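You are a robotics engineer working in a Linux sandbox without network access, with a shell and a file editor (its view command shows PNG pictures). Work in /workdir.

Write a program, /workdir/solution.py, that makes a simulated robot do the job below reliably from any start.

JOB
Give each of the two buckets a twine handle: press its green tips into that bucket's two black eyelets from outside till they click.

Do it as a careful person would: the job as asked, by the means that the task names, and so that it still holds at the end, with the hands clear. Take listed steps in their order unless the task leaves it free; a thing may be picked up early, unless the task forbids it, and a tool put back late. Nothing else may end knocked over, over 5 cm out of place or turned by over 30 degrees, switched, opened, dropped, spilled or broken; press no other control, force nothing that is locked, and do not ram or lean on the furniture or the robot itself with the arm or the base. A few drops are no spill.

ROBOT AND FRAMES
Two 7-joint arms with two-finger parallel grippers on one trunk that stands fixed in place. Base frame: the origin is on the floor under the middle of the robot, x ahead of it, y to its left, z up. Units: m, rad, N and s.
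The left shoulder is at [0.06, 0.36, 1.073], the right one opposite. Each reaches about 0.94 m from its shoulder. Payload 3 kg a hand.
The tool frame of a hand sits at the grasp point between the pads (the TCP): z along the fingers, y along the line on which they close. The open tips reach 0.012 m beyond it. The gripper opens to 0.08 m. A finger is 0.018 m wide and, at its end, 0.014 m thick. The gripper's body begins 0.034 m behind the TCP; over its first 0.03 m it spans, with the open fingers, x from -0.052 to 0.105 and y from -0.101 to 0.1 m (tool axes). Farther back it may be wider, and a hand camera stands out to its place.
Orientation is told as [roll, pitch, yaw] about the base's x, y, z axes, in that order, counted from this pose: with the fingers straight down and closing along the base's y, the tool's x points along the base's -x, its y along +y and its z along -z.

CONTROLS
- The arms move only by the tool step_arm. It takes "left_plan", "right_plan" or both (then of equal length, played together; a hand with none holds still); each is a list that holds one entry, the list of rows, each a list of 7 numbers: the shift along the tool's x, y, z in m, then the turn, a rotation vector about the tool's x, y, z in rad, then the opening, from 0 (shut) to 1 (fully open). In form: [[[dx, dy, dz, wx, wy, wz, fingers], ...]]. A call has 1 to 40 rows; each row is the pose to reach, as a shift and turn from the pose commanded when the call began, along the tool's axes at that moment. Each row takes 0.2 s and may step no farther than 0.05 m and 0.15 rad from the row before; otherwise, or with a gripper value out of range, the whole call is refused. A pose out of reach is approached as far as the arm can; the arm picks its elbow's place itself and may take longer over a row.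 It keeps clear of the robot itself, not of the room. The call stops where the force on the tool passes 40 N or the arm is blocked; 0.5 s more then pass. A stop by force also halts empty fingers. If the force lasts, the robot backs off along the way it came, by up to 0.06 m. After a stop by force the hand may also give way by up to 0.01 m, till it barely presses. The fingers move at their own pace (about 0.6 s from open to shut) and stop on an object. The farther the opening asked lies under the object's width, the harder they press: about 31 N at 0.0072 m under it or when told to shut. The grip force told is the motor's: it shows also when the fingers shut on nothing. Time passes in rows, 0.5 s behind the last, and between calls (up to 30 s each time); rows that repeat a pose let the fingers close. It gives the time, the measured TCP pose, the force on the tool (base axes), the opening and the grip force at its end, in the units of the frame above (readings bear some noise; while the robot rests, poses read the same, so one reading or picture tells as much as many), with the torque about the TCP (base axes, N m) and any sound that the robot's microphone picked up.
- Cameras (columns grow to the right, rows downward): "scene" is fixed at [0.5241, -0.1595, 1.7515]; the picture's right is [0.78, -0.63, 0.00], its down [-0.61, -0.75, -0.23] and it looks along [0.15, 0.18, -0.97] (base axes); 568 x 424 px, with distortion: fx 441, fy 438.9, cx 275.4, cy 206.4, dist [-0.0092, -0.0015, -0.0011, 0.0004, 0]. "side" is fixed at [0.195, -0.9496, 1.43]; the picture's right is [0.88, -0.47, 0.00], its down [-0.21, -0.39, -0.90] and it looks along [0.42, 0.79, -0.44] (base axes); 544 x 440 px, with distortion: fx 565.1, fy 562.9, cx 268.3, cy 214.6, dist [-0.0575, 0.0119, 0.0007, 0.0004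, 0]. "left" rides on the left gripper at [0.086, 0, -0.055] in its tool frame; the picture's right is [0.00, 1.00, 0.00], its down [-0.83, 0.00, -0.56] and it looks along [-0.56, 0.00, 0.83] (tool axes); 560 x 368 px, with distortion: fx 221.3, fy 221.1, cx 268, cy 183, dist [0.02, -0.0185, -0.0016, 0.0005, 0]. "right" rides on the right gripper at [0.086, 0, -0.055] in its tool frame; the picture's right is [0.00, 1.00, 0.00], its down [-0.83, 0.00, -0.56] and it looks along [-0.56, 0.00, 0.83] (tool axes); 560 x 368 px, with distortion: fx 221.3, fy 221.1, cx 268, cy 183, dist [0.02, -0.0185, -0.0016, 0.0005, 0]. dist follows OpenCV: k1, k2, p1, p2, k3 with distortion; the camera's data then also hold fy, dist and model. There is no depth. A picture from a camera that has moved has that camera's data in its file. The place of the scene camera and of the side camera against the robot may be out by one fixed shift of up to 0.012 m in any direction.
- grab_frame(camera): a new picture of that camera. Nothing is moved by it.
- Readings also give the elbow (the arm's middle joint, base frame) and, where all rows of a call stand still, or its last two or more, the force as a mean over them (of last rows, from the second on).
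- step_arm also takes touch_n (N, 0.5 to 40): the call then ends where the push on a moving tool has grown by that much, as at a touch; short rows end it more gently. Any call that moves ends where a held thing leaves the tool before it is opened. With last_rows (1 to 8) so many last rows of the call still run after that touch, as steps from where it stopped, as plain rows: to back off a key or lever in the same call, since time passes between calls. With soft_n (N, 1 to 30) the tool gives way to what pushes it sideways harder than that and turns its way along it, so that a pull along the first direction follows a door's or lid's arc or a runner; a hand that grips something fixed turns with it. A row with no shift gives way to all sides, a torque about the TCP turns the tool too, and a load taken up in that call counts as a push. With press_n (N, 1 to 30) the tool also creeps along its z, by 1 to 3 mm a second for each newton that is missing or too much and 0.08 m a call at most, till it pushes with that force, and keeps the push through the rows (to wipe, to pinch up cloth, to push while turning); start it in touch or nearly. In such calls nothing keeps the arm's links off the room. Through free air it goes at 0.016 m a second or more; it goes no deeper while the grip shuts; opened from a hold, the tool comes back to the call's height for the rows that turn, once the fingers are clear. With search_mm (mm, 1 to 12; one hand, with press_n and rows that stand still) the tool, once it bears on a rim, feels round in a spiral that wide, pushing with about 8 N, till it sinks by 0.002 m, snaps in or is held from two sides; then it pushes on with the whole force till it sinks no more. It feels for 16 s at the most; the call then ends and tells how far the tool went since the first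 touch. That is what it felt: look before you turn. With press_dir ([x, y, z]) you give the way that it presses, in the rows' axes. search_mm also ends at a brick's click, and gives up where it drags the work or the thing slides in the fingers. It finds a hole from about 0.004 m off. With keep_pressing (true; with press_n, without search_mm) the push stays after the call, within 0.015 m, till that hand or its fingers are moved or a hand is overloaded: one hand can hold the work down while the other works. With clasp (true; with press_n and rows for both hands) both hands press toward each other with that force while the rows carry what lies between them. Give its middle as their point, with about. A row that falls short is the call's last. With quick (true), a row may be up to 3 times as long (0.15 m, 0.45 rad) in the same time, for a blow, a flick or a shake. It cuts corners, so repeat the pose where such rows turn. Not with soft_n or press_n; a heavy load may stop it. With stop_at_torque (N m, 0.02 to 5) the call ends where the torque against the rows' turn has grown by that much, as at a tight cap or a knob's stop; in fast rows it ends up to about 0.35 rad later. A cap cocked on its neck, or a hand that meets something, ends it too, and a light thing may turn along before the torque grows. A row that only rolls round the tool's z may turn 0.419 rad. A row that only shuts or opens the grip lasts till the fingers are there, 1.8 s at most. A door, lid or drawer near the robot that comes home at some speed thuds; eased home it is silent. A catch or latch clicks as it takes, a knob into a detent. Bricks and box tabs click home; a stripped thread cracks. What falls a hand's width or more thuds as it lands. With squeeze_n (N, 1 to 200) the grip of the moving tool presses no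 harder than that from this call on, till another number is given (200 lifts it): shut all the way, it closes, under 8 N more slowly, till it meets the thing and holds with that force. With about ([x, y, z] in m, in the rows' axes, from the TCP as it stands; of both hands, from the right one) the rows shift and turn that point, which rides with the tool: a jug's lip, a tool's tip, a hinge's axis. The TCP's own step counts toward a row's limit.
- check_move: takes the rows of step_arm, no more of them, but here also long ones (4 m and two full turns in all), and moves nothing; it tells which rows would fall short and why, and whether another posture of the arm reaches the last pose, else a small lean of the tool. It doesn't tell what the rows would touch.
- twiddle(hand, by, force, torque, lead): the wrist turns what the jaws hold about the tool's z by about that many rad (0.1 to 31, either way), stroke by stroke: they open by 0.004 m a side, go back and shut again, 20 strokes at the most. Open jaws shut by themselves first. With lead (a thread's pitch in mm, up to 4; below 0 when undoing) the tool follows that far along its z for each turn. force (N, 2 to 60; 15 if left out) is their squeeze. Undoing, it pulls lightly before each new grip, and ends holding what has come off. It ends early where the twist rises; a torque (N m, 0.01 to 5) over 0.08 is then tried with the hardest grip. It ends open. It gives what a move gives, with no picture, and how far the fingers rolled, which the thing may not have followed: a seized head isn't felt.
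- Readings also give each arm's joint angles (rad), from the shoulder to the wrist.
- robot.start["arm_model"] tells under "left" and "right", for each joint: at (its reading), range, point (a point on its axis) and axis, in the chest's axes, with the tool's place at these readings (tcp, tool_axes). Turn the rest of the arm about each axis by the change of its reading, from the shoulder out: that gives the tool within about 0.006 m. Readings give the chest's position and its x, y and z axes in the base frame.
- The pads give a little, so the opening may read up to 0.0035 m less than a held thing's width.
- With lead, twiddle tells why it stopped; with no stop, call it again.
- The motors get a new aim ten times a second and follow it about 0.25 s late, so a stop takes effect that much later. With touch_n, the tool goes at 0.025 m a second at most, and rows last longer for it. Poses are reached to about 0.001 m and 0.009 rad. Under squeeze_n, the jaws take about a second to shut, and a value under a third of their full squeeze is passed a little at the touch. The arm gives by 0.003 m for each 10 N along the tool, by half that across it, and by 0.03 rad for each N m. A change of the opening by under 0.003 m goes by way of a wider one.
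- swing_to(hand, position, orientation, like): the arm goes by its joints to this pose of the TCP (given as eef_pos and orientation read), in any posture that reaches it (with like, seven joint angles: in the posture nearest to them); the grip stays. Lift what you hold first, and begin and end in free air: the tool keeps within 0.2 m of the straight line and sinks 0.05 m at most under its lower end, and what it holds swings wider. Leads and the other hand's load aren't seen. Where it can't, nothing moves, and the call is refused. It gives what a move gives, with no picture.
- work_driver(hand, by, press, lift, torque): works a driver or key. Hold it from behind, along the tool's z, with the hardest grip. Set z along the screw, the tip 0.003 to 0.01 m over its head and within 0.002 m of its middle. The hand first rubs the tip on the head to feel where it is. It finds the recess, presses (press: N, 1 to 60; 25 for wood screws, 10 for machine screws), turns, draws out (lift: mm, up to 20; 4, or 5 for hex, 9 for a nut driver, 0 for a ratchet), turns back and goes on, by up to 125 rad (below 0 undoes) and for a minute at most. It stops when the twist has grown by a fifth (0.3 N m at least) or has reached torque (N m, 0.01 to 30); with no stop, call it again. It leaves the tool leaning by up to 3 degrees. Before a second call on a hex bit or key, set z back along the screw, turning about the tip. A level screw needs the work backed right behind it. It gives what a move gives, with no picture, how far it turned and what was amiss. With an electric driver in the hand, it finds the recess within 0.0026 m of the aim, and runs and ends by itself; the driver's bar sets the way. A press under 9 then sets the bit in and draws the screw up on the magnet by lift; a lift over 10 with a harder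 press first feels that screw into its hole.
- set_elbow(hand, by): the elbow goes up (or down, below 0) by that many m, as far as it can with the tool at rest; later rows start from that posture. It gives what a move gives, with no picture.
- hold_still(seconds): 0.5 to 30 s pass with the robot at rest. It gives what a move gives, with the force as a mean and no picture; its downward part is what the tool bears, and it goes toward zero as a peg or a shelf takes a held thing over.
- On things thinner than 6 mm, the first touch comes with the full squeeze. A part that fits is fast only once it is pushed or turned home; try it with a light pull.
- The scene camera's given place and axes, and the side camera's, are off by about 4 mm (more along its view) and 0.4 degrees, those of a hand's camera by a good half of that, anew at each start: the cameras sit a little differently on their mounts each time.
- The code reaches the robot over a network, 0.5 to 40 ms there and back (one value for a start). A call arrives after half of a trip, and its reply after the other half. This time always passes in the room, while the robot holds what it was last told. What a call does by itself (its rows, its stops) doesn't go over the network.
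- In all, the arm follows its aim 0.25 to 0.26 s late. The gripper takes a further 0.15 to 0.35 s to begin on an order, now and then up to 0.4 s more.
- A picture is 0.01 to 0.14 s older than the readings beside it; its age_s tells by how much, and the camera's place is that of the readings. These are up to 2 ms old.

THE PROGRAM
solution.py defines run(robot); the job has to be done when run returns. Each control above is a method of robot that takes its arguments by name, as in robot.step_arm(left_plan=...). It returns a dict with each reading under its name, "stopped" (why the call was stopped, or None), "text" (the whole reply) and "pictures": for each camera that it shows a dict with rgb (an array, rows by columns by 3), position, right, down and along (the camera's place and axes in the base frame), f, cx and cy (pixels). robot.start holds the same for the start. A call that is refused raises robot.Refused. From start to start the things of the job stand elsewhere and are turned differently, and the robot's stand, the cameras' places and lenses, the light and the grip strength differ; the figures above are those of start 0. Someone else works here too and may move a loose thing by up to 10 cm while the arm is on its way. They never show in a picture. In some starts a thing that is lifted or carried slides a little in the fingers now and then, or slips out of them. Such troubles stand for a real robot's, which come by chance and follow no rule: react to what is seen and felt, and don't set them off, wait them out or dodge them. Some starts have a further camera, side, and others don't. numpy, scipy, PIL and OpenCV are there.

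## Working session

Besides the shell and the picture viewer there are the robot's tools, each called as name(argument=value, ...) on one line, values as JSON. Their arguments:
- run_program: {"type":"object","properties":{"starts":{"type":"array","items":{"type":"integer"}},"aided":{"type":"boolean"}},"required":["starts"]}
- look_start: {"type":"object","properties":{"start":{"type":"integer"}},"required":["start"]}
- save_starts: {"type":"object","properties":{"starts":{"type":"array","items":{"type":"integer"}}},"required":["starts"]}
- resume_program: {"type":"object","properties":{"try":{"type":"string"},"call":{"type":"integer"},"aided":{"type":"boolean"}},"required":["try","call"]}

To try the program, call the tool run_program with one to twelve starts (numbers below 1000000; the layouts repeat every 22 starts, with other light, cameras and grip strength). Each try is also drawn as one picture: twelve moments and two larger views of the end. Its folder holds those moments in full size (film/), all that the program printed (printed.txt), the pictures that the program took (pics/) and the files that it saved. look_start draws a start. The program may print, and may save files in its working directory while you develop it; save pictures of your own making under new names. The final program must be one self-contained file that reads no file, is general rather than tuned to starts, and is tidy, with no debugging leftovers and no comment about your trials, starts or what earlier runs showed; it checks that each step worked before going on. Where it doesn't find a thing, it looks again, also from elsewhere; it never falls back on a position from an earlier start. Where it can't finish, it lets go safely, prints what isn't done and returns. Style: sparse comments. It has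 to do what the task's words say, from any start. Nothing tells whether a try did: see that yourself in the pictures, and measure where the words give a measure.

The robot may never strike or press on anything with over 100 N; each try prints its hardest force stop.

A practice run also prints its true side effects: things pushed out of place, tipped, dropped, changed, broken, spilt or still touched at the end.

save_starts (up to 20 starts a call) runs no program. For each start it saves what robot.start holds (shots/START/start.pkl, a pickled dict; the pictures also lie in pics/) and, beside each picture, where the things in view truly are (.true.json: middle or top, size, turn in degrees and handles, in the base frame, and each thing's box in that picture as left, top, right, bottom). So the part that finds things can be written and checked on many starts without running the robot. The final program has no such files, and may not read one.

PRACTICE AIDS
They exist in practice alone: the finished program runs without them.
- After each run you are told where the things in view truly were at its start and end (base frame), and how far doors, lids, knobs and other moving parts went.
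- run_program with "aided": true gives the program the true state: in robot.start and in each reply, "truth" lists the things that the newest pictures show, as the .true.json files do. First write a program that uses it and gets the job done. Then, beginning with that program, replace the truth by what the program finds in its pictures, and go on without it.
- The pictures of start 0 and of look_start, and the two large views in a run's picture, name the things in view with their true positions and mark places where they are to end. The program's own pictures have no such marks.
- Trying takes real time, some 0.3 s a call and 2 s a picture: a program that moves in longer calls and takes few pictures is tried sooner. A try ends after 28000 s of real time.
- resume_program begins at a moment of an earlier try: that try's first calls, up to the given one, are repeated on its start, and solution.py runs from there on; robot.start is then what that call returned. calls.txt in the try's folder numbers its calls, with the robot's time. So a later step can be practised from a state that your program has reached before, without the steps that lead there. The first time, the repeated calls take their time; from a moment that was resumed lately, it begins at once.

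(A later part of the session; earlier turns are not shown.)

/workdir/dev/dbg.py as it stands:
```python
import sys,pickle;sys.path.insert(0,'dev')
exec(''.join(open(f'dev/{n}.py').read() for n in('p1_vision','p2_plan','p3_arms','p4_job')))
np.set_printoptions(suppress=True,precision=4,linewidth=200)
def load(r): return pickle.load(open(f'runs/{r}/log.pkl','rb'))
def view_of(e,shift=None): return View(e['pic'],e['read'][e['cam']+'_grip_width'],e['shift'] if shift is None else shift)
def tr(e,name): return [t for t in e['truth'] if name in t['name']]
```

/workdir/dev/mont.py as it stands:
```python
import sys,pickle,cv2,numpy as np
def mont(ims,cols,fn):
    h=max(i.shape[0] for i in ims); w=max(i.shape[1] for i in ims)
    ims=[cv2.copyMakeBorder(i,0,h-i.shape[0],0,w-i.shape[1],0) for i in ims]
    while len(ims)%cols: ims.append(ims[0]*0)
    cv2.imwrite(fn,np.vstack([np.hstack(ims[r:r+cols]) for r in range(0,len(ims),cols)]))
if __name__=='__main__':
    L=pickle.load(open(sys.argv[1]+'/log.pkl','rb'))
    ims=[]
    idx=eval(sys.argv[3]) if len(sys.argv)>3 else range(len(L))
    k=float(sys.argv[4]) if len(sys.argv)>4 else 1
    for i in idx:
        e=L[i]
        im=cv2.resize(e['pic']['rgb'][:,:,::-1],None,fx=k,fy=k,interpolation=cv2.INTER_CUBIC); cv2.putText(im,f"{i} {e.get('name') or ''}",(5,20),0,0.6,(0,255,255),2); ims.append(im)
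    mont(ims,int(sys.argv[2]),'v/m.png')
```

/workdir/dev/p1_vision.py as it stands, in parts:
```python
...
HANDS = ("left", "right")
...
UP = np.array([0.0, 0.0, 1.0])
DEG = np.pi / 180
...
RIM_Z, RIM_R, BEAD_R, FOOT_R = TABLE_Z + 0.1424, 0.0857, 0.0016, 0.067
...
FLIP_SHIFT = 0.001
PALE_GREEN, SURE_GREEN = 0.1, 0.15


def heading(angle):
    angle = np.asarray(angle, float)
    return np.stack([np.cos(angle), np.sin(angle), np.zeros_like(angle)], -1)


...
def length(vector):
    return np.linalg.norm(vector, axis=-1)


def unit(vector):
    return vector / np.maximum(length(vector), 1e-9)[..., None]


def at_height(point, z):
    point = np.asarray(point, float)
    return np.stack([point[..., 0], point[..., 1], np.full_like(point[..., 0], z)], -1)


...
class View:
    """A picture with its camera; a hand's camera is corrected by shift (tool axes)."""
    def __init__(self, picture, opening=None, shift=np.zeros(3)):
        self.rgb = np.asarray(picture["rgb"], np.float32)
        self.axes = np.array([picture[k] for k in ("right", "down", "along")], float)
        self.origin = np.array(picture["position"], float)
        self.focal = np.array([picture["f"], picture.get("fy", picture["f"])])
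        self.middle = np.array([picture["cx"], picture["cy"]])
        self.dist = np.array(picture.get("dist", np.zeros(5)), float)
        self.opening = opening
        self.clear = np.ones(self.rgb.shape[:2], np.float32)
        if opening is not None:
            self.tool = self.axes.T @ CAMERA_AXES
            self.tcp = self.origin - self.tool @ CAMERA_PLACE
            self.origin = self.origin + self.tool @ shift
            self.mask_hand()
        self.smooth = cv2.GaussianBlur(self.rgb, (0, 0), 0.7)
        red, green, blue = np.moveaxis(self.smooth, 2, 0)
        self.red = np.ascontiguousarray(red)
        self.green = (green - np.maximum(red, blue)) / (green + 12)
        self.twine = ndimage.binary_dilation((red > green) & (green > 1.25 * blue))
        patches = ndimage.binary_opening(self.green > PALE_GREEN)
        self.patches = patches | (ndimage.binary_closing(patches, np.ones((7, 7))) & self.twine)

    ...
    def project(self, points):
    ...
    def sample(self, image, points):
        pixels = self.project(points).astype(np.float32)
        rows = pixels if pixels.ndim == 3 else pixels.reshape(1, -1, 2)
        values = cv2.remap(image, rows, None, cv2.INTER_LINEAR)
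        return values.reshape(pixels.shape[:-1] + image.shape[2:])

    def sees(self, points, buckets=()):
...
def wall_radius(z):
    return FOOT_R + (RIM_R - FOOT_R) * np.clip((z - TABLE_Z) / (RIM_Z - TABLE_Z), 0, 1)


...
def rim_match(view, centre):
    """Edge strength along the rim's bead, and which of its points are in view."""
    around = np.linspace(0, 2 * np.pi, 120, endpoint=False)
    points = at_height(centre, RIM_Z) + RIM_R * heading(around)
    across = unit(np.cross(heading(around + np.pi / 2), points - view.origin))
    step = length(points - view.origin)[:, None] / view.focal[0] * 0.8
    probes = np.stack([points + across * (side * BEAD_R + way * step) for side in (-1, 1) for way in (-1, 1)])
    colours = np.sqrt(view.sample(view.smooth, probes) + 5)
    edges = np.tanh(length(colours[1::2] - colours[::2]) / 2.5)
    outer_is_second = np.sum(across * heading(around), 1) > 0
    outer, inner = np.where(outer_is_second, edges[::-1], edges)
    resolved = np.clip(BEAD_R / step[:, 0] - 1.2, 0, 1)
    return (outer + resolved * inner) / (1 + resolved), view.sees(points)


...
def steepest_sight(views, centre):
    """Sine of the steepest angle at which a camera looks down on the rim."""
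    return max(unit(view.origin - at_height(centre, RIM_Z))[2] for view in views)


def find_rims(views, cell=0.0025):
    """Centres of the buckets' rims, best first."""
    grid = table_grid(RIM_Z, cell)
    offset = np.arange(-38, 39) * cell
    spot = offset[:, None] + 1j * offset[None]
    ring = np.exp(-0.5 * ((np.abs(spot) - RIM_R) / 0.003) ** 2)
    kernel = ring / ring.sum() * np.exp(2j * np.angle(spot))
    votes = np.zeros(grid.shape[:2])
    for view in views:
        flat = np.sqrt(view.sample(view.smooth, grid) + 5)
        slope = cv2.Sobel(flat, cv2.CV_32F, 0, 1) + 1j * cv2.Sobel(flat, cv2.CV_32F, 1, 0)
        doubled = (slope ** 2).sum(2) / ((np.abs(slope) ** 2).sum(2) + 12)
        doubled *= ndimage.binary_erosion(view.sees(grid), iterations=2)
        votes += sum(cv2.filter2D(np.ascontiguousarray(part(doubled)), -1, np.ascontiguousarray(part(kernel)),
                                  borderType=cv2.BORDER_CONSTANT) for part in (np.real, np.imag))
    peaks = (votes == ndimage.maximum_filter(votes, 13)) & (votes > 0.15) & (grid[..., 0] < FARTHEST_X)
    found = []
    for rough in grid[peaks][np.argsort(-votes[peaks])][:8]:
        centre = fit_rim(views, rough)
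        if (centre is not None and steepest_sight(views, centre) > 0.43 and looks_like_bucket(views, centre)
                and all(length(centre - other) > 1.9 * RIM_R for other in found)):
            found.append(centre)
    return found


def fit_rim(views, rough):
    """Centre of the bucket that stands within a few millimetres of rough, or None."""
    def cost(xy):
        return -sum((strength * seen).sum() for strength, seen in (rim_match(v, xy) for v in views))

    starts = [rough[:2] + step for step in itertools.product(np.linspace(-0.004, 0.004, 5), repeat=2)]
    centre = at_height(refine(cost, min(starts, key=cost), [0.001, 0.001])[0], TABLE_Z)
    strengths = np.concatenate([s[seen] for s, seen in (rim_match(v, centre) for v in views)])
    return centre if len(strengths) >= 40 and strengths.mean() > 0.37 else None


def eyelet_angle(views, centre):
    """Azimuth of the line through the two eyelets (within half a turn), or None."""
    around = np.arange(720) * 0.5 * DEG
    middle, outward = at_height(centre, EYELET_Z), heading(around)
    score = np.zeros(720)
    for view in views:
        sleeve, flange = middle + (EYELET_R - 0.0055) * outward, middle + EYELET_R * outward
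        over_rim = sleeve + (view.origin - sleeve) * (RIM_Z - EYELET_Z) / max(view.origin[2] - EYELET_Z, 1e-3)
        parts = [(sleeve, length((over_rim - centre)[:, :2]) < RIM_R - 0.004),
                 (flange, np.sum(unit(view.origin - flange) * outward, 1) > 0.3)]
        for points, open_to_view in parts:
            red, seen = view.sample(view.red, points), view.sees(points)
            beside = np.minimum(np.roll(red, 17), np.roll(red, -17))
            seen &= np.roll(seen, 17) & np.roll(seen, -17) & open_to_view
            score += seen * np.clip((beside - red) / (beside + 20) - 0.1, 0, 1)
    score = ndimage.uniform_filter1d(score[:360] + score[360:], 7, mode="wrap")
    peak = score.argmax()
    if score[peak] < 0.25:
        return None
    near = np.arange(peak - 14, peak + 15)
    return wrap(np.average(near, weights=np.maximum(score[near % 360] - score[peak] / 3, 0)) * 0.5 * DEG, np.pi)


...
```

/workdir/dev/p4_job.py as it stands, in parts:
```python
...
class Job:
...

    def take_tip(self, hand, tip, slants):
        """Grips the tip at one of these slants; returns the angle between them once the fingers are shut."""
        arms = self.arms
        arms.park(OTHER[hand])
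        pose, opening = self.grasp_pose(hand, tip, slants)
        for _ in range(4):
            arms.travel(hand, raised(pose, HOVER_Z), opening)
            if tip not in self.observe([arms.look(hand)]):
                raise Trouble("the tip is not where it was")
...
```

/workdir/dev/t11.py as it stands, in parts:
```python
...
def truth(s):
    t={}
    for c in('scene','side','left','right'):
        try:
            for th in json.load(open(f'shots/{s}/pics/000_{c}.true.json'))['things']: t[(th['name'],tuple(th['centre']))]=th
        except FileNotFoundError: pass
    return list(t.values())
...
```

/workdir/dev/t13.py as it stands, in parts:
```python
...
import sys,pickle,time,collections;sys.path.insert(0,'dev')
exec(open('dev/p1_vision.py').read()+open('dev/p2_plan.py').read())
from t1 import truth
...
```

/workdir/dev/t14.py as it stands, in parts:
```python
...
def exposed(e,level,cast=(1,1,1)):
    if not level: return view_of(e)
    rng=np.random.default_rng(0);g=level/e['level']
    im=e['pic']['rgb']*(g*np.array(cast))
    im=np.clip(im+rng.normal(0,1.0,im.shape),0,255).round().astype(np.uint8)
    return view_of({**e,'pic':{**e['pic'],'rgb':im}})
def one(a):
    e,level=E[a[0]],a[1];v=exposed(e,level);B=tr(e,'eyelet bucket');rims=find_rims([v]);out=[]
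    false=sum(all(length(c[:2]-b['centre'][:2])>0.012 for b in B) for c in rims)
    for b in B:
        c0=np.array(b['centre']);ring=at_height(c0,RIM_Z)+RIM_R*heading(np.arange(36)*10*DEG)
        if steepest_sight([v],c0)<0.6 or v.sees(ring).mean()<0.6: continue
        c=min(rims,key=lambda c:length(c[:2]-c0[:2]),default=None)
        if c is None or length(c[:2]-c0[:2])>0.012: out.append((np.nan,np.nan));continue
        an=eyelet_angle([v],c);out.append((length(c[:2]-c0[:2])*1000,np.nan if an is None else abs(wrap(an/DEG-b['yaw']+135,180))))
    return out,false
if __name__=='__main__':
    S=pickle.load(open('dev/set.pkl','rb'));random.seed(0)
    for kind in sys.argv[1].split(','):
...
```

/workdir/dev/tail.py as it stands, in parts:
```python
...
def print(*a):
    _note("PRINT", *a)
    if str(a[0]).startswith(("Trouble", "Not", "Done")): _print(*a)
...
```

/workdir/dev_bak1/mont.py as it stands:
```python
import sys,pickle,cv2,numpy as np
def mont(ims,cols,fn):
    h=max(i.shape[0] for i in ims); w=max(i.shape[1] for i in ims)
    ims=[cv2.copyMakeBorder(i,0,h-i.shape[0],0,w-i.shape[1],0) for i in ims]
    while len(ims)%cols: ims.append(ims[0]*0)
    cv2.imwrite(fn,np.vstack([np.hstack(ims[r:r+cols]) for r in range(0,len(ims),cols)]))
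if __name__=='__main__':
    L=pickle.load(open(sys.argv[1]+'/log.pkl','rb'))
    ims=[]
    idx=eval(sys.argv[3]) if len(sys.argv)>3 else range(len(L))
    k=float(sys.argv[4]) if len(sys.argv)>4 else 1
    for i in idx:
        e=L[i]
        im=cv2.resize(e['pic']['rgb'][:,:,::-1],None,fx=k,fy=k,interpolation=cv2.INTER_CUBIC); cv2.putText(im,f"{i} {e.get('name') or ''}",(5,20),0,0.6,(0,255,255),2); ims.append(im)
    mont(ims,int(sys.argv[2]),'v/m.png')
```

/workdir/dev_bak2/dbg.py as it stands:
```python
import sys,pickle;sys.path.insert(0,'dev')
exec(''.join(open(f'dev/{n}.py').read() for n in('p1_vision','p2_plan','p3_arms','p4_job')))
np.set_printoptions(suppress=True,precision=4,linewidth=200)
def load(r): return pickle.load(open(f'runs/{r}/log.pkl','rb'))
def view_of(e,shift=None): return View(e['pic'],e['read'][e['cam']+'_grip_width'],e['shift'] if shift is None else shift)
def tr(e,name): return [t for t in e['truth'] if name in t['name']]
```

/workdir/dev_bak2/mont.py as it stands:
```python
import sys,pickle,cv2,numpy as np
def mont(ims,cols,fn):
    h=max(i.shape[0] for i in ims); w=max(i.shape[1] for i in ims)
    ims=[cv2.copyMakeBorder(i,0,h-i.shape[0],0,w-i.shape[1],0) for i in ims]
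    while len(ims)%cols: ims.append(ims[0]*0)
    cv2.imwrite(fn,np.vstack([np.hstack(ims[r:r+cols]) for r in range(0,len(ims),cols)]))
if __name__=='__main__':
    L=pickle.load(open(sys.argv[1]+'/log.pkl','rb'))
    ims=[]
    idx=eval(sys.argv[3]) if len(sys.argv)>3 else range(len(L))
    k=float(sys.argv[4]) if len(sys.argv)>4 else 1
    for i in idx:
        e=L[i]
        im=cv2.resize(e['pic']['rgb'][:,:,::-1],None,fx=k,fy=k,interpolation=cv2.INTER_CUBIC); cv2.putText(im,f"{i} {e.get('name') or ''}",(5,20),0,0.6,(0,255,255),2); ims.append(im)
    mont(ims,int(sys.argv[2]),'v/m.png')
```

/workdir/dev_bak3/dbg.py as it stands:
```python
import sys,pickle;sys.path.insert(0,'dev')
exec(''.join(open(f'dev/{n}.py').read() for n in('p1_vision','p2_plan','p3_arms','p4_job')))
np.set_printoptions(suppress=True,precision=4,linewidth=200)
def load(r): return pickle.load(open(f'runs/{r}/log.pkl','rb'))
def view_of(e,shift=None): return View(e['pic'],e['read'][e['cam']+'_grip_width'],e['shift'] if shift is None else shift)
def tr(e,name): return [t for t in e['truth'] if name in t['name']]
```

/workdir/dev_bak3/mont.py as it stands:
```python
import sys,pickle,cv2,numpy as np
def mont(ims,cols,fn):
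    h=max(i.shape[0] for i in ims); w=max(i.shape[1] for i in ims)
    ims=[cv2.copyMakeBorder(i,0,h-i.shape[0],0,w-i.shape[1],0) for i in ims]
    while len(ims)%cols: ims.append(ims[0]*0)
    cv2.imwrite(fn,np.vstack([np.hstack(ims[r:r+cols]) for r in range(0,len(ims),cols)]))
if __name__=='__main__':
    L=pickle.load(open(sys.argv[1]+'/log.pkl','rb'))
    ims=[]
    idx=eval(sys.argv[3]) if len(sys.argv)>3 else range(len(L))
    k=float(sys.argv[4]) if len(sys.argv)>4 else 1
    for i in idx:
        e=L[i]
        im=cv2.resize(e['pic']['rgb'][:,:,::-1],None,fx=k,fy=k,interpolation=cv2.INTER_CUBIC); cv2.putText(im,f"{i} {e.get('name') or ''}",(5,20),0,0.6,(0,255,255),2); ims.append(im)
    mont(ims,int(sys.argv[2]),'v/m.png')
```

```bash
cd /workdir && python3 - <<'E'
import re
p='dev/p1_vision.py';s=open(p).read()
s=s.replace("""        self.red = np.ascontiguousarray(red)
""","""        self.red = np.ascontiguousarray(red)
        # Edge contrast is raised in dim pictures and close to white.
        gain = np.clip(200 / np.percentile(self.smooth, 90), 1, 2).astype(np.float32)
        self.tone = np.sqrt(gain * self.smooth + 5) - HL * np.sqrt(np.clip(260 - self.smooth, 0, HC))
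""")
s=s.replace("""    colours = np.sqrt(view.sample(view.smooth, probes) + 5)
    edges = np.tanh(length(colours[1::2] - colours[::2]) / 2.5)
    outer_is_second = np.sum(across * heading(around), 1) > 0
    outer, inner = np.where(outer_is_second, edges[::-1], edges)
    resolved = np.clip(BEAD_R / step[:, 0] - 1.2, 0, 1)
    return (outer + resolved * inner) / (1 + resolved), view.sees(points)
""","""    probes = np.where(np.sum(across * heading(around), 1, keepdims=True) > 0, probes[::-1], probes)
    tones = view.sample(view.tone, probes)
    outer, inner = np.tanh(length(tones[1::2] - tones[::2]) / 2.5)
    glare = np.clip((view.sample(view.smooth, probes).min(2) - 244) / 8, 0, 1)
    blinded = glare[:2].min(0)
    share = np.maximum(np.clip((BEAD_R / step[:, 0] - 1.2) / 2, 0, 0.5), blinded)
    return outer + share * (inner - outer), view.sees(points) & (glare.min(0) < 0.5)
""")
s=s.replace("flat = np.sqrt(view.sample(view.smooth, grid) + 5)","flat = view.sample(view.tone, grid)")
s=s.replace("PALE_GREEN, SURE_GREEN = 0.1, 0.15\n","PALE_GREEN, SURE_GREEN = 0.1, 0.15\nimport os;HL=float(os.environ.get('HL',.5));HC=float(os.environ.get('HC',60))\n")
open(p,'w').write(s)
E
for hl in 0 0.5 1; do echo HL $hl; HL=$hl python3 dev/t14.py grip_bucket,survey 100 | cut -c1-190; done
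```

```text
HL 0
grip_bucket 0 n 101 miss 0 false 0 err [1.1 2.2 4.5 4.9] noangle 0 ang [1.3 2.4] 10s ['016_18:23', '020_9:51']
grip_bucket 110 n 101 miss 0 false 0 err [1.1 2.2 4.7 4.8] noangle 0 ang [1.3 2.4] 10s ['016_18:23', '020_9:51']
grip_bucket 270 n 101 miss 0 false 0 err [1.  2.2 3.5 4.6] noangle 0 ang [1.3 2.4] 10s ['016_18:23']
grip_bucket 310 n 101 miss 7 false 0 err [1.  2.5 4.4 4.8] noangle 0 ang [1.4 2.4] 10s ['016_18:23', '016_13:25', '013_14:44', '016_17:25']
grip_bucket 350 n 101 miss 12 false 2 err [1.1 3.7 5.8 9.5] noangle 2 ang [1.3 2.6] 10s ['016_18:23', '016_13:25', '017_0:59', '016_11:20']
survey 0 n 93 miss 0 false 4 err [1.5 2.8 3.6 5.7] noangle 10 ang [2.5 4.6] 13s ['013_14:25', '020_16:144', '013_14:22', '020_16:125']
survey 110 n 93 miss 0 false 0 err [1.5 2.8 3.6 5.7] noangle 15 ang [2.5 4.6] 13s ['013_14:25']
survey 270 n 93 miss 0 false 4 err [1.6 2.6 3.  3.4] noangle 11 ang [2.2 4.6] 14s ['020_16:144', '013_14:22', '020_16:125', '017_9:101']
survey 310 n 93 miss 5 false 14 err [1.5 2.3 3.1 3.2] noangle 8 ang [1.8 2.6] 13s ['013_9:29', '020_16:144', '017_9:29', '013_14:22']
survey 350 n 93 miss 14 false 26 err [1.6 2.5 3.5 5.7] noangle 10 ang [1.8 2.6] 14s ['017_16:33', '013_14:25', '013_9:29', '020_16:144']
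HL 0.5
grip_bucket 0 n 101 miss 0 false 0 err [1.1 2.2 3.2 4. ] noangle 0 ang [1.4 2.4] 12s ['016_18:23']
grip_bucket 110 n 101 miss 0 false 0 err [1.1 2.2 4.7 4.8] noangle 0 ang [1.3 2.4] 11s ['016_18:23', '020_9:51']
grip_bucket 270 n 101 miss 0 false 0 err [1.  2.1 3.5 5. ] noangle 0 ang [1.3 2.4] 14s ['016_18:23']
grip_bucket 310 n 101 miss 0 false 1 err [1.1 2.8 4.1 4.6] noangle 0 ang [1.3 2.7] 12s ['016_18:23', '016_15:20', '016_17:25']
grip_bucket 350 n 101 miss 4 false 3 err [1.1 3.  4.6 9.7] noangle 2 ang [1.4 2.6] 11s ['016_18:23', '016_13:25', '013_14:44', '016_15:20']
survey 0 n 93 miss 0 false 5 err [1.5 2.6 3.3 3.3] noangle 10 ang [2.4 3.2] 14s ['017_0:70', '020_16:144', '013_14:22', '020_16:125']
survey 110 n 93 miss 0 false 0 err [1.5 2.8 3.6 5.7] noangle 15 ang [2.5 4.6] 13s ['013_14:25']
survey 270 n 93 miss 0 false 15 err [1.5 2.7 3.2 3.3] noangle 11 ang [2.2 3.7] 15s ['017_5:23', '013_14:25', '013_14:21', '017_0:70']
survey 310 n 93 miss 1 false 30 err [1.7 2.8 3.8 5.9] noangle 12 ang [1.9 7.6] 15s ['016_17:14', '013_11:57', '013_14:21', '017_9:80']
survey 350 n 93 miss 9 false 50 err [1.7 2.9 3.1 3.2] noangle 11 ang [1.9 3.2] 15s ['016_8:22', '017_16:33', '013_9:29', '013_11:57']
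HL 1
grip_bucket 0 n 101 miss 0 false 0 err [1.1 2.2 3.1 3.3] noangle 0 ang [1.4 2.4] 12s []
grip_bucket 110 n 101 miss 0 false 0 err [1.1 2.2 4.7 4.8] noangle 0 ang [1.3 2.4] 12s ['016_18:23', '020_9:51']
grip_bucket 270 n 101 miss 0 false 0 err [1.1 2.2 3.3 5. ] noangle 0 ang [1.3 2.4] 14s ['016_18:23']
grip_bucket 310 n 101 miss 0 false 2 err [1.1 2.6 3.7 4.6] noangle 0 ang [1.4 2.7] 14s ['016_18:23', '016_13:25', '016_15:20']
grip_bucket 350 n 101 miss 4 false 3 err [1.1 2.9 4.4 6.9] noangle 1 ang [1.4 5.5] 13s ['016_18:23', '016_13:25', '013_14:44', '016_15:20']
survey 0 n 93 miss 0 false 7 err [1.5 2.5 3.1 3.3] noangle 9 ang [2.4 3.2] 15s ['017_0:70', '020_16:144', '013_14:22', '020_16:125']
survey 110 n 93 miss 0 false 0 err [1.5 2.8 3.6 5.7] noangle 15 ang [2.5 4.6] 13s ['013_14:25']
survey 270 n 93 miss 0 false 27 err [1.5 2.7 3.4 3.4] noangle 9 ang [2.1 3.7] 16s ['017_5:23', '013_14:25', '016_11:22', '013_14:21']
survey 310 n 93 miss 2 false 42 err [1.9 2.7 3.2 3.9] noangle 13 ang [1.9 2.9] 15s ['016_11:22', '013_11:57', '013_14:21', '017_9:80']
survey 350 n 93 miss 9 false 55 err [1.9 3.1 3.6 3.9] noangle 12 ang [1.9 2.7] 14s ['017_16:33', '013_9:29', '013_11:57', '013_14:21']
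```

```bash
cd /workdir && cat > dev/t15.py <<'E'
"""draw false / missed rims: KIND N LEVEL"""
exec(open('dev/t14.py').read().split("if __name__")[0])
S=pickle.load(open('dev/set.pkl','rb'));random.seed(0);level=int(sys.argv[3])
E=[e for e in S[sys.argv[1]] if e['level']<240];E=random.sample(E,min(len(E),int(sys.argv[2])))
with mp.Pool(2) as p: R=p.map(one,[(i,level) for i in range(len(E))])
ims=[]
for e,(r,f) in zip(E,R):
    if (f if len(sys.argv)<5 else any(not x[0]<4 for x in r)) and len(ims)<6:
        v=exposed(e,level);im=v.rgb[:,:,::-1].astype(np.uint8).copy()
        for c in find_rims([v]):
            st,seen=rim_match(v,c);print(e['id'],c[:2],st[seen].mean().round(2),seen.sum(),steepest_sight([v],c).round(2),min(length(c[:2]-b['centre'][:2]) for b in tr(e,'eyelet bucket')).round(4))
            for q,a,b in zip(v.project(at_height(c,RIM_Z)+RIM_R*heading(np.arange(120)*3*DEG)),st,seen):
                if b: cv2.circle(im,tuple(q.round().astype(int).tolist()),1,(255,0,0) if a>.5 else (255,0,255),-1)
        cv2.putText(im,e['id'],(5,20),0,.6,(0,255,255),2);ims.append(im)
mont(ims,2,'v/m.png')
E
HL=0.5 python3 dev/t15.py survey 100 310
```

```text
020_16:83 [ 0.6511 -0.0793] 0.97 59 0.6 0.0013
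020_16:83 [ 0.7845 -0.238 ] 0.41 69 0.82 0.2084
020_12:17 [ 0.6998 -0.1366] 0.82 100 0.75 0.0022
020_12:17 [0.7042 0.0613] 0.98 64 0.51 0.0019
020_12:17 [ 0.6388 -0.4216] 0.39 71 0.76 0.2915
017_16:77 [ 0.7697 -0.1077] 0.82 96 0.63 0.0022
017_16:77 [0.6156 0.0074] 0.94 70 0.6 0.0029
017_16:77 [ 0.6587 -0.4193] 0.43 77 0.76 0.3329
017_9:30 [ 0.7067 -0.1877] 0.73 98 0.74 0.0019
017_9:30 [ 0.7999 -0.0043] 1.0 53 0.48 0.0025
017_9:30 [ 0.6358 -0.4763] 0.37 74 0.78 0.2962
020_9:38 [ 0.7088 -0.184 ] 0.7 98 0.75 0.0016
020_9:38 [0.7699 0.03  ] 0.98 65 0.48 0.0011
020_9:38 [ 0.6369 -0.4699] 0.37 76 0.76 0.2941
013_14:29 [0.649  0.1625] 0.92 59 0.61 0.002
013_14:29 [0.6874 0.3283] 0.63 62 0.9 0.1692
```

View /workdir/v/m.png

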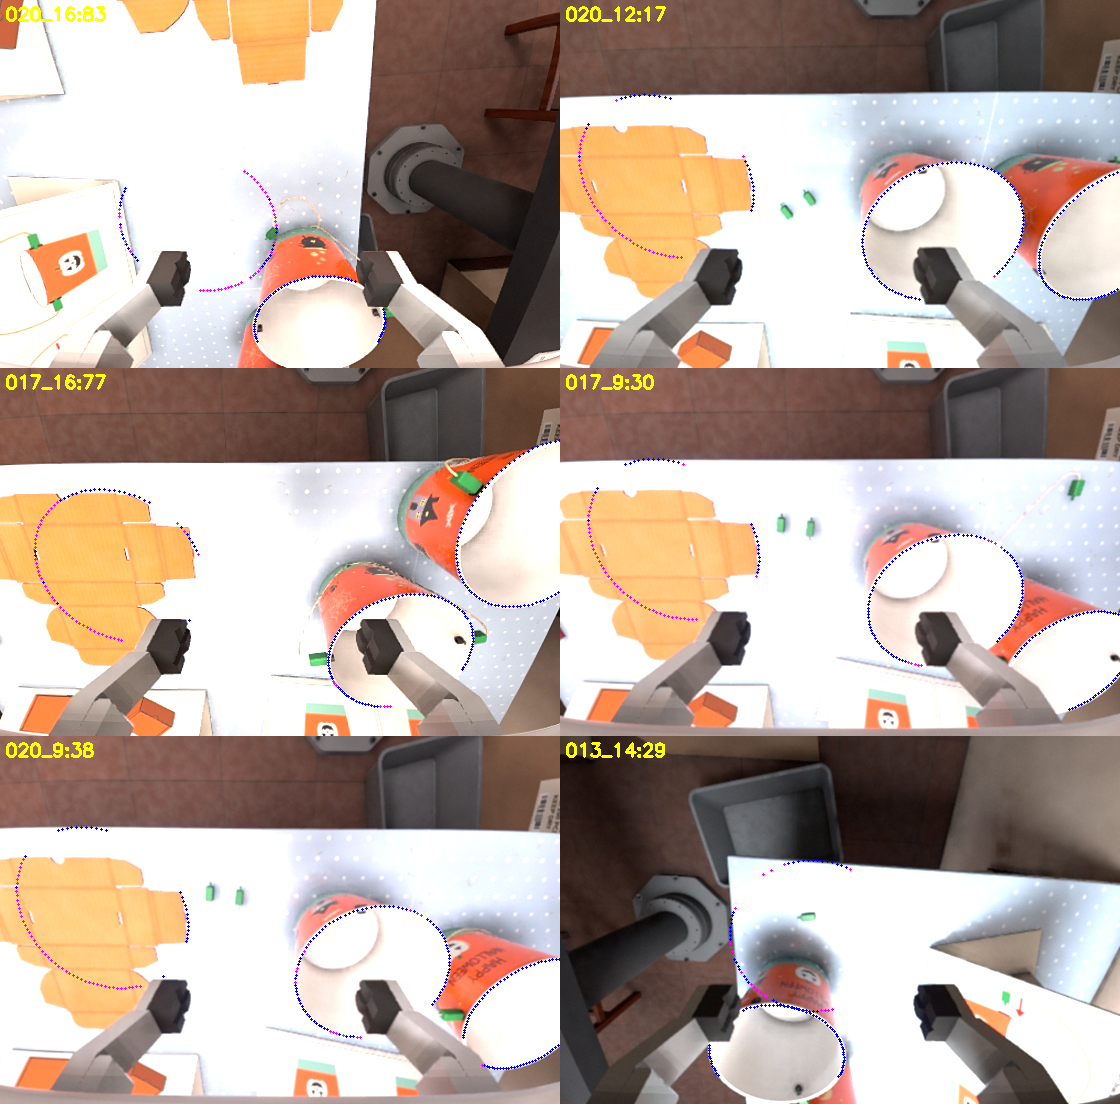

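```bash
cd /workdir && cat > dev/t16.py <<'E'
"""features of true and false rim candidates"""
exec(open('dev/t14.py').read().split("if __name__")[0])
src=open('dev/p1_vision.py').read()
exec(src[src.index('def fit_rim'):src.index('def eyelet_angle')].replace('len(strengths) >= 40','len(strengths) >= 25').replace('> 0.37','> 0.25').replace('> 0.5 else','> 0.25 else'))
def looks_like_bucket(views,c):
    v=views[0];around=np.linspace(0,2*np.pi,36,endpoint=False);st,seen=rim_match(v,c)
    f=[st[seen].mean(),seen.sum(),v.sees(at_height(c,RIM_Z)+RIM_R*heading(np.arange(120)*3*DEG)).sum(),steepest_sight(views,c)]
    for rad in(0.072,RIM_R):
        m=at_height(c,RIM_Z)+rad*heading(around);r,g,b=v.sample(v.smooth,m)[v.sees(m)].T
        f+=[np.mean((g>.72*r)&(b<1.12*r)&(r>45)),np.mean((g>.72*r)&(b<1.12*r)&(r>45)&(b>.68*g)),np.mean((g>.66*r)&(b<1.12*r)&(r>40)&(b>.68*g))]
    wall=at_height(c,RIM_Z-0.03)+wall_radius(RIM_Z-0.03)*heading(around)
    facing=np.sum(unit(v.origin-wall)*(heading(around)-0.13*UP),1)>0.25
    r,g,b=v.sample(v.smooth,wall)[v.sees(wall)&facing].T
    f+=[len(r),np.mean(g<.78*r) if len(r) else 1,len(m[v.sees(m)])]
    F.append((c,f));return False
def two(a):
    global F;F=[];e,level,cast=E[a[0]],a[1],a[2];find_rims([exposed(e,level,cast)])
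    B=[b['centre'] for b in tr(e,'eyelet bucket')]
    return [[a[0],level,cast[0],min([length(c[:2]-b[:2]) for b in B]+[1]),*f] for c,f in F]
S=pickle.load(open('dev/set.pkl','rb'));random.seed(0)
E=[x for k in('grip_bucket','survey','take_tip') for x in random.sample([e for e in S[k] if e['level']<240],110)]
import warnings;warnings.simplefilter('ignore')
with mp.Pool(2) as p: R=p.map(two,[(i,l,c) for i in range(len(E)) for l,c in((0,(1,1,1)),(110,(1,1,1)),(270,(1,1,1)),(320,(1,1,1)),(150,(1.22,.97,.84)),(230,(.88,1,1.13)))])
pickle.dump((np.array([x for r in R for x in r]),[e['id'] for e in E]),open('/tmp/feat.pkl','wb'))
E
time HL=0.5 python3 dev/t16.py
cat > /tmp/b.py <<'E'
import pickle,numpy as np
np.set_printoptions(suppress=True,precision=2,linewidth=200)
A,ids=pickle.load(open('/tmp/feat.pkl','rb'))
names='i level cast dist str n vis steep m1 m2 m3 b1 b2 b3 nw orange nm'.split();c={k:A[:,i] for i,k in enumerate(names)}
T=c['dist']<.007;Fa=c['dist']>.012
print(T.sum(),Fa.sum(),(~T&~Fa).sum())
for k in names[4:]: print(k,np.nanpercentile(c[k][T&(c['vis']>50)],[0,.5,2,10,50]),np.nanpercentile(c[k][Fa],[50,90,99,100]))
base=(c['n']>=40)&(c['nm']>12)&((c['nw']<4)|(c['orange']>.45))
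for name,m in dict(old=(c['m1']>.7),m2=c['m2']>.7,m3=c['m3']>.7,m3b=(c['m3']>.7)&(c['b3']>.7),m3b8=(c['m3']>.8)&(c['b3']>.8)).items():
    print(name,[(th,int((T&(c['vis']>50)&~(base&m&(c['str']>th))).sum()),int((Fa&base&m&(c['str']>th)).sum())) for th in(.37,.45,.5,.55,.6)])
E
python3 /tmp/b.py
```

```text
2189 3918 21
str [0.4  0.46 0.51 0.61 0.79] [0.32 0.46 0.73 0.96]
n [30.   34.77 45.08 57.   99.  ] [ 87. 109. 120. 120.]
vis [ 51.  51.  53.  58. 100.] [ 98. 120. 120. 120.]
steep [0.43 0.43 0.47 0.5  0.68] [0.66 0.91 1.   1.  ]
m1 [0.   0.   0.   0.36 1.  ] [0.48 1.   1.   1.  ]
m2 [0.   0.   0.   0.36 1.  ] [0.44 0.97 1.   1.  ]
m3 [0.   0.   0.14 0.94 1.  ] [0.62 1.   1.   1.  ]
b1 [0.   0.   0.05 0.53 1.  ] [0.53 0.96 1.   1.  ]
b2 [0.   0.   0.05 0.53 1.  ] [0.52 0.94 1.   1.  ]
b3 [0.   0.   0.07 0.81 1.  ] [0.64 0.96 1.   1.  ]
nw [0. 0. 0. 0. 3.] [ 5.  9. 10. 11.]
orange [0.33 0.43 0.64 0.89 1.  ] [0.25 1.   1.   1.  ]
nm [15. 15. 16. 18. 30.] [29. 36. 36. 36.]
old [(0.37, 344, 287), (0.45, 351, 97), (0.5, 370, 44), (0.55, 412, 17), (0.6, 482, 5)]
m2 [(0.37, 344, 250), (0.45, 351, 91), (0.5, 370, 42), (0.55, 412, 15), (0.6, 482, 4)]
m3 [(0.37, 176, 300), (0.45, 185, 117), (0.5, 207, 54), (0.55, 256, 17), (0.6, 341, 4)]
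m3b [(0.37, 237, 265), (0.45, 246, 98), (0.5, 268, 47), (0.55, 317, 17), (0.6, 402, 4)]
m3b8 [(0.37, 255, 210), (0.45, 263, 77), (0.5, 285, 36), (0.55, 334, 13), (0.6, 418, 2)]
real	3m52.855s
user	6m48.906s
sys	0m27.722s
```

```bash
cd /workdir && cat >> /tmp/b.py <<'E'
print()
V=T&(c['vis']>50)
for lv in(0,110,270,320,150,230):
    m=c['level']==lv
    print(lv,'true',(V&m).sum(),'m1 rej',(V&m&(c['m1']<=.7)).sum(),'m3 rej',(V&m&(c['m3']<=.7)).sum(),'orange rej',(V&m&(c['nw']>=4)&(c['orange']<=.45)).sum(),'n rej',(V&m&(c['n']<40)).sum(),'str',np.percentile(c['str'][V&m],[0,1,5,20]),'false str',np.percentile(c['str'][Fa&m&base&(c['m2']>.7)],[50,90,99,100]))
for r in A[Fa&base&(c['m3']>.7)&(c['str']>.52)]: print(ids[int(r[0])],r[1:])
print()
for r in A[V&(c['str']<.48)]: print(ids[int(r[0])],r[1:])
E
python3 /tmp/b.py | tail -n +21
```

```text
0 true 327 m1 rej 0 m3 rej 0 orange rej 3 n rej 0 str [0.47 0.56 0.63 0.72] false str [0.28 0.34 0.46 0.48]
110 true 323 m1 rej 0 m3 rej 0 orange rej 4 n rej 0 str [0.41 0.43 0.5  0.59] false str [0.26 0.3  0.33 0.34]
270 true 327 m1 rej 0 m3 rej 0 orange rej 1 n rej 5 str [0.63 0.64 0.7  0.78] false str [0.32 0.41 0.54 0.58]
320 true 327 m1 rej 0 m3 rej 0 orange rej 1 n rej 23 str [0.48 0.55 0.62 0.7 ] false str [0.37 0.49 0.6  0.82]
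150 true 323 m1 rej 168 m3 rej 0 orange rej 0 n rej 0 str [0.4  0.45 0.51 0.59] false str [0.27 0.32 0.35 0.35]
230 true 328 m1 rej 138 m3 rej 138 orange rej 3 n rej 0 str [0.52 0.6  0.64 0.73] false str [0.3  0.35 0.49 0.51]
017_16:13 [320.     1.     0.24   0.52  72.    72.     0.45   0.55   0.55   0.95   0.73   0.73   1.     9.     0.89  22.  ]
017_16:13 [320.     1.     0.25   0.53  69.    69.     0.47   0.27   0.27   0.77   0.6    0.6    0.95   9.     0.89  20.  ]
020_9:38 [270.     1.     0.04   0.55  59.   101.     0.79   0.9    0.9    0.93   0.84   0.84   0.87   0.     1.    31.  ]
017_0:70 [270.     1.     0.17   0.58  50.   108.     0.82   1.     1.     1.     1.     0.97   0.97   0.     1.    32.  ]
016_8:12 [320.     1.     0.12   0.55  62.   120.     0.94   0.94   0.94   0.94   0.92   0.92   0.92   0.     1.    36.  ]
020_12:39 [320.     1.     0.02   0.53  45.    45.     0.52   1.     1.     1.     0.64   0.64   0.71  10.     0.8   14.  ]
020_16:144 [320.     1.     0.15   0.55  59.   110.     0.85   0.89   0.89   0.94   0.94   0.94   0.94   0.     1.    33.  ]
020_16:144 [320.     1.     0.19   0.53  58.    58.     0.55   0.65   0.65   1.     0.5    0.5    0.67   5.     0.6   18.  ]
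013_14:22 [270.     1.     0.19   0.54  58.    58.     0.56   1.     1.     1.     0.61   0.61   0.67   5.     0.6   18.  ]
013_14:22 [320.     1.     0.17   0.61  67.   120.     0.9    0.75   0.75   0.78   0.86   0.86   0.86   0.     1.    36.  ]
013_14:22 [320.     1.     0.19   0.54  58.    58.     0.56   1.     1.     1.     0.61   0.61   0.67   5.     0.6   18.  ]
020_16:125 [320.     1.     0.19   0.52  58.    58.     0.55   0.41   0.41   1.     0.44   0.44   0.67   5.     0.6   18.  ]
020_9:49 [270.     1.     0.24   0.53  57.    57.     0.56   0.12   0.12   1.     0.35   0.35   0.76   4.     0.5   17.  ]
020_9:49 [320.     1.     0.16   0.57  74.   120.     0.89   0.83   0.83   0.86   0.94   0.94   0.94   0.     1.    36.  ]
020_9:49 [320.     1.     0.24   0.53  57.    57.     0.56   0.06   0.06   1.     0.35   0.35   0.76   4.     0.5   17.  ]
020_9:49 [320.     1.     0.14   0.53  55.   105.     0.85   0.87   0.87   0.87   0.94   0.94   0.94   0.     1.    32.  ]
017_9:50 [320.     1.     0.14   0.53  56.   120.     0.88   0.92   0.92   0.97   0.97   0.97   1.     0.     1.    36.  ]
020_9:50 [320.     1.     0.14   0.6   41.   120.     0.88   0.92   0.92   0.94   1.     1.     1.     0.     1.    36.  ]
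020_9:50 [320.     1.     0.26   0.53  49.    49.     0.5    0.29   0.29   0.86   0.33   0.33   0.87   4.     1.    15.  ]
017_16:76 [320.     1.     0.2    0.54  55.   117.     0.75   1.     1.     1.     1.     1.     1.     3.     0.    35.  ]
013_11:56 [320.     1.     0.12   0.59  59.   120.     0.94   1.     0.97   0.97   0.97   0.97   0.97   0.     1.    36.  ]
013_11:9 [320.     1.     0.1    0.53  71.   118.     0.85   0.92   0.92   0.92   1.     1.     1.     0.     1.    35.  ]
013_11:9 [320.     1.     0.13   0.61  50.   120.     0.94   1.     0.97   0.97   1.     1.     1.     0.     1.    36.  ]
013_14:29 [320.     1.     0.17   0.64  60.   120.     0.9    0.75   0.75   0.75   0.78   0.78   0.81   0.     1.    36.  ]
020_12:36 [320.     1.     0.18   0.82  42.   111.     0.75   1.     1.     1.     1.     1.     1.     3.     0.    33.  ]
017_9:40 [320.     1.     0.15   0.52  55.   120.     0.94   0.89   0.89   0.92   0.97   0.97   1.     0.     1.    36.  ]
017_9:101 [270.     1.     0.24   0.59  58.    58.     0.56   0.     0.     0.94   0.29   0.29   0.71   4.     0.5   17.  ]
017_9:101 [320.     1.     0.17   0.58  79.   120.     0.87   0.81   0.81   0.81   0.86   0.83   0.89   0.     1.    36.  ]
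017_9:101 [320.     1.     0.03   0.55  68.    68.     0.6    0.9    0.9    0.9    1.     1.     1.     9.     0.67  20.  ]
017_9:101 [320.     1.     0.24   0.59  58.    58.     0.56   0.     0.     0.94   0.29   0.29   0.71   4.     0.5   17.  ]
017_9:101 [320.     1.     0.15   0.54  56.   103.     0.83   0.84   0.84   0.87   0.9    0.9    0.9    0.     1.    31.  ]
016_20:12 [320.     1.     0.13   0.55  71.   120.     0.92   0.97   0.97   1.     1.     1.     1.     0.     1.    36.  ]
016_21:29 [320.     1.     0.08   0.53  69.   112.     0.87   0.94   0.94   0.94   1.     1.     1.     0.     1.    33.  ]
016_21:29 [320.     1.     0.1    0.57  53.   120.     0.94   1.     1.     1.     0.92   0.92   0.97   0.     1.    36.  ]
013_11:32 [270.     1.     0.14   0.53  86.   120.     0.88   0.92   0.92   0.97   0.92   0.92   0.94   0.     1.    36.  ]
013_11:32 [320.     1.     0.13   0.53  66.   108.     0.86   0.91   0.91   0.91   0.97   0.97   0.97   0.     1.    32.  ]
013_11:32 [320.     1.     0.13   0.56  50.   120.     0.88   0.97   0.97   1.     0.97   0.97   0.97   0.     1.    36.  ]
017_16:63 [320.     1.     0.09   0.53  72.   110.     0.82   0.72   0.72   0.72   0.82   0.82   0.82   0.     1.    33.  ]
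017_9:41 [270.     1.     0.04   0.57  59.   102.     0.8    0.93   0.93   0.93   0.84   0.84   0.84   0.     1.    31.  ]
013_11:42 [320.     1.     0.13   0.57  51.   120.     0.88   1.     1.     1.     0.94   0.94   0.94   0.     1.    36.  ]

016_13:25 [110.     1.     0.     0.41 108.   108.     0.67   1.     1.     1.     1.     1.     1.     0.     1.    32.  ]
016_13:25 [320.     1.     0.     0.48  46.   109.     0.68   1.     1.     1.     0.97   0.97   1.     0.     1.    33.  ]
016_13:25 [150.     1.22   0.     0.44 108.   108.     0.67   1.     1.     1.     0.97   0.97   1.     0.     1.    32.  ]
013_14:44 [110.     1.     0.     0.43 109.   109.     0.69   1.     1.     1.     1.     1.     1.     0.     1.    32.  ]
013_14:44 [150.     1.22   0.     0.48 109.   109.     0.69   1.     1.     1.     1.     1.     1.     0.     1.    32.  ]
016_20:6 [  0.     1.     0.     0.47 108.   108.     0.69   1.     1.     1.     0.88   0.88   0.91   0.     1.    33.  ]
016_20:6 [110.     1.     0.     0.46 108.   108.     0.69   1.     1.     1.     0.85   0.85   0.91   0.     1.    33.  ]
020_9:51 [110.     1.     0.     0.42 107.   107.     0.69   1.     1.     1.     0.73   0.73   0.73   0.     1.    33.  ]
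020_9:51 [150.     1.22   0.     0.4  107.   107.     0.69   0.69   0.69   1.     0.76   0.76   0.88   0.     1.    33.  ]
013_9:42 [110.     1.     0.     0.42 107.   107.     0.68   1.     1.     1.     1.     1.     1.     0.     1.    32.  ]
013_9:42 [150.     1.22   0.     0.41 107.   107.     0.68   0.73   0.73   1.     0.88   0.88   1.     0.     1.    32.  ]
017_9:85 [110.     1.     0.     0.41 107.   107.     0.69   1.     1.     1.     1.     1.     1.     0.     1.    32.  ]
017_9:85 [150.     1.22   0.     0.4  107.   107.     0.69   0.55   0.55   1.     0.88   0.88   1.     0.     1.    32.  ]
017_5:25 [110.     1.     0.     0.47 108.   108.     0.68   1.     1.     1.     0.84   0.81   0.94   0.     1.    32.  ]
013_9:35 [110.     1.     0.     0.47 108.   108.     0.69   0.97   0.97   0.97   0.97   0.97   0.97   0.     1.    33.  ]
017_9:66 [110.     1.     0.     0.46 107.   107.     0.69   1.     1.     1.     1.     1.     1.     0.     1.    32.  ]
013_10:34 [110.     1.     0.     0.48 108.   108.     0.69   0.97   0.97   0.97   1.     1.     1.     0.     1.    32.  ]
```

```bash
cd /workdir && cat > dev/t17.py <<'E'
"""is the gripper's grey a good reference for the colour cast?"""
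exec(open('dev/t11.py').read().split('SH=[]')[0])
import glob
def ch(c): return np.array([np.log(c[0]/c[2]),np.log(c[1]/np.sqrt(c[0]*c[2]))])
R=[]
for f in sorted(glob.glob('shots/*/start.pkl')):
    s=int(f.split('/')[1]);d=pickle.load(open(f,'rb'));B=[t for t in truth(s) if 'bucket' in t['name']]
    for h in HANDS:
        v=View(d['pictures'][h],d[h+'_grip_width'])
        m=np.vstack([at_height(b['centre'],RIM_Z)+0.072*heading(np.arange(36)*10*DEG) for b in B]);c=v.sample(v.smooth,m)[v.sees(m)];c=c[c.max(1)<250]
        if len(c)<12: continue
        hand=v.smooth[v.clear==0];body=v.smooth[int(v.middle[1]+0.76*v.focal[1]):].reshape(-1,3)
        top=v.smooth[:int(v.middle[1]+0.72*v.focal[1])][v.clear[:int(v.middle[1]+0.72*v.focal[1])]==0]
        lum=top.mean(1);br=top[(lum>np.percentile(lum,70))&(top.max(1)<250)]
        allp=v.smooth.reshape(-1,3);allp=allp[allp.max(1)<250];lum=allp.mean(1);wp=allp[lum>np.percentile(lum,75)]
        med=lambda x:np.median(ch(x.T+1),1)
        R.append([s,h=='left',*med(c),*med(hand),*med(body),*med(br),*med(wp)])
R=np.array(R);print(len(R))
for side in(1,0):
    r=R[R[:,1]==side];print('mouth',r[:,2:4].mean(0),r[:,2:4].std(0),r[:,2:4].min(0),r[:,2:4].max(0))
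    for k,n in enumerate(['hand','body','shank','whitepatch']):
        x=r[:,4+2*k:6+2*k];e=r[:,2:4]-x;print(side,n,x.mean(0),'resid',e.mean(0),e.std(0),e.min(0),e.max(0))
E
python3 dev/t17.py
```

```text
243
mouth [ 0.208  -0.0063] [0.0702 0.0137] [ 0.0594 -0.0477] [0.5734 0.0396]
1 hand [ 0.2184 -0.0147] resid [-0.0104  0.0084] [0.0466 0.0072] [-0.1321 -0.0231] [0.1166 0.0221]
1 body [ 0.2127 -0.0149] resid [-0.0046  0.0086] [0.0704 0.008 ] [-0.1298 -0.0249] [0.1497 0.0266]
1 shank [ 0.1185 -0.0084] resid [0.0896 0.0021] [0.0436 0.0072] [-0.0281 -0.033 ] [0.2798 0.0156]
1 whitepatch [ 0.0727 -0.0054] resid [ 0.1353 -0.0009] [0.0517 0.0039] [ 0.0334 -0.0188] [0.2591 0.0124]
mouth [ 0.1687 -0.0018] [0.0601 0.0133] [-0.0465 -0.0342] [0.3233 0.0272]
0 hand [ 0.1619 -0.0117] resid [0.0068 0.0099] [0.0279 0.006 ] [-0.0741 -0.0095] [0.0741 0.0247]
0 body [ 0.1499 -0.0114] resid [0.0188 0.0096] [0.0414 0.009 ] [-0.1377 -0.0104] [0.1356 0.0341]
0 shank [ 0.1329 -0.002 ] resid [0.0358 0.0001] [0.0273 0.005 ] [-0.0551 -0.0177] [0.1647 0.0116]
0 whitepatch [0.0055 0.0004] resid [ 0.1632 -0.0022] [0.0539 0.004 ] [ 0.0238 -0.0128] [0.2384 0.0075]
```

```bash
cd /workdir && cat > dev/t18.py <<'E'
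exec(open('dev/dbg.py').read())
import collections
def ch(c): return np.array([np.log(c[0]/c[2]),np.log(c[1]/np.sqrt(c[0]*c[2]))])
S=pickle.load(open('dev/set.pkl','rb'))
def meas(e):
    v=view_of(e);return np.median(ch(v.smooth[v.clear==0].T+1),1)
ref={(e['id'].split(':')[0],e['cam']):meas(e) for e in S['first_look'] if e['id'].endswith((':2',':3'))}
for h in HANDS: print(h,np.mean([v for k,v in ref.items() if k[1]==h],0),np.std([v for k,v in ref.items() if k[1]==h],0))
for k,E in S.items():
  for h in HANDS:
    d=np.array([meas(e)-ref[e['id'].split(':')[0],e['cam']] for e in E[::3] if e['cam']==h])
    if len(d): print(k,h,len(d),d.mean(0),d.std(0),d.min(0),d.max(0))
E
python3 dev/t18.py
```

```text
left [ 0.1351 -0.0124] [0.0568 0.0134]
right [ 0.1293 -0.0142] [0.0444 0.0117]
first_look left 13 [ 0.0371 -0.0031] [0.0682 0.0056] [ 0.     -0.0197] [0.2027 0.0006]
first_look right 15 [-0.0039 -0.0018] [0.0062 0.0033] [-0.0202 -0.0102] [0. 0.]
grip_bucket left 45 [-0.0028 -0.0017] [0.0292 0.0036] [-0.0417 -0.0096] [0.0858 0.0064]
grip_bucket right 45 [ 0.0027 -0.0039] [0.0246 0.0047] [-0.0312 -0.019 ] [0.0599 0.0079]
take_tip left 41 [-0.0139 -0.0045] [0.0568 0.0047] [-0.1161 -0.0164] [0.1606 0.0049]
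take_tip right 43 [ 0.0012 -0.011 ] [0.0547 0.006 ] [-0.1097 -0.0206] [0.0936 0.0009]
aim left 19 [ 0.0043 -0.0073] [0.0325 0.007 ] [-0.0412 -0.0183] [0.0738 0.0087]
aim right 15 [ 0.0268 -0.0141] [0.025  0.0052] [-0.0235 -0.0234] [ 0.0736 -0.0049]
fit_tip left 12 [-0.0048 -0.0056] [0.0254 0.0061] [-0.032  -0.0167] [0.0526 0.0035]
fit_tip right 13 [ 0.0201 -0.0108] [0.0236 0.0038] [-0.0245 -0.0202] [ 0.084 -0.004]
survey left 48 [ 0.0096 -0.0007] [0.0365 0.0017] [-0.028  -0.0065] [0.1981 0.001 ]
survey right 52 [-0.0046 -0.0002] [0.0076 0.0011] [-0.0338 -0.0032] [0.0106 0.0017]
put_down left 3 [-0.0245 -0.007 ] [0.0254 0.0109] [-0.0431 -0.0164] [0.0114 0.0084]
put_down right 2 [ 0.0086 -0.0058] [0.0068 0.0061] [ 0.0018 -0.0119] [0.0155 0.0004]
seat_tip left 2 [ 0.008  -0.0103] [0.0142 0.0063] [-0.0062 -0.0166] [ 0.0222 -0.004 ]
seat_tip right 3 [ 0.0162 -0.0088] [0.0032 0.0037] [ 0.013  -0.0135] [ 0.0205 -0.0045]
```

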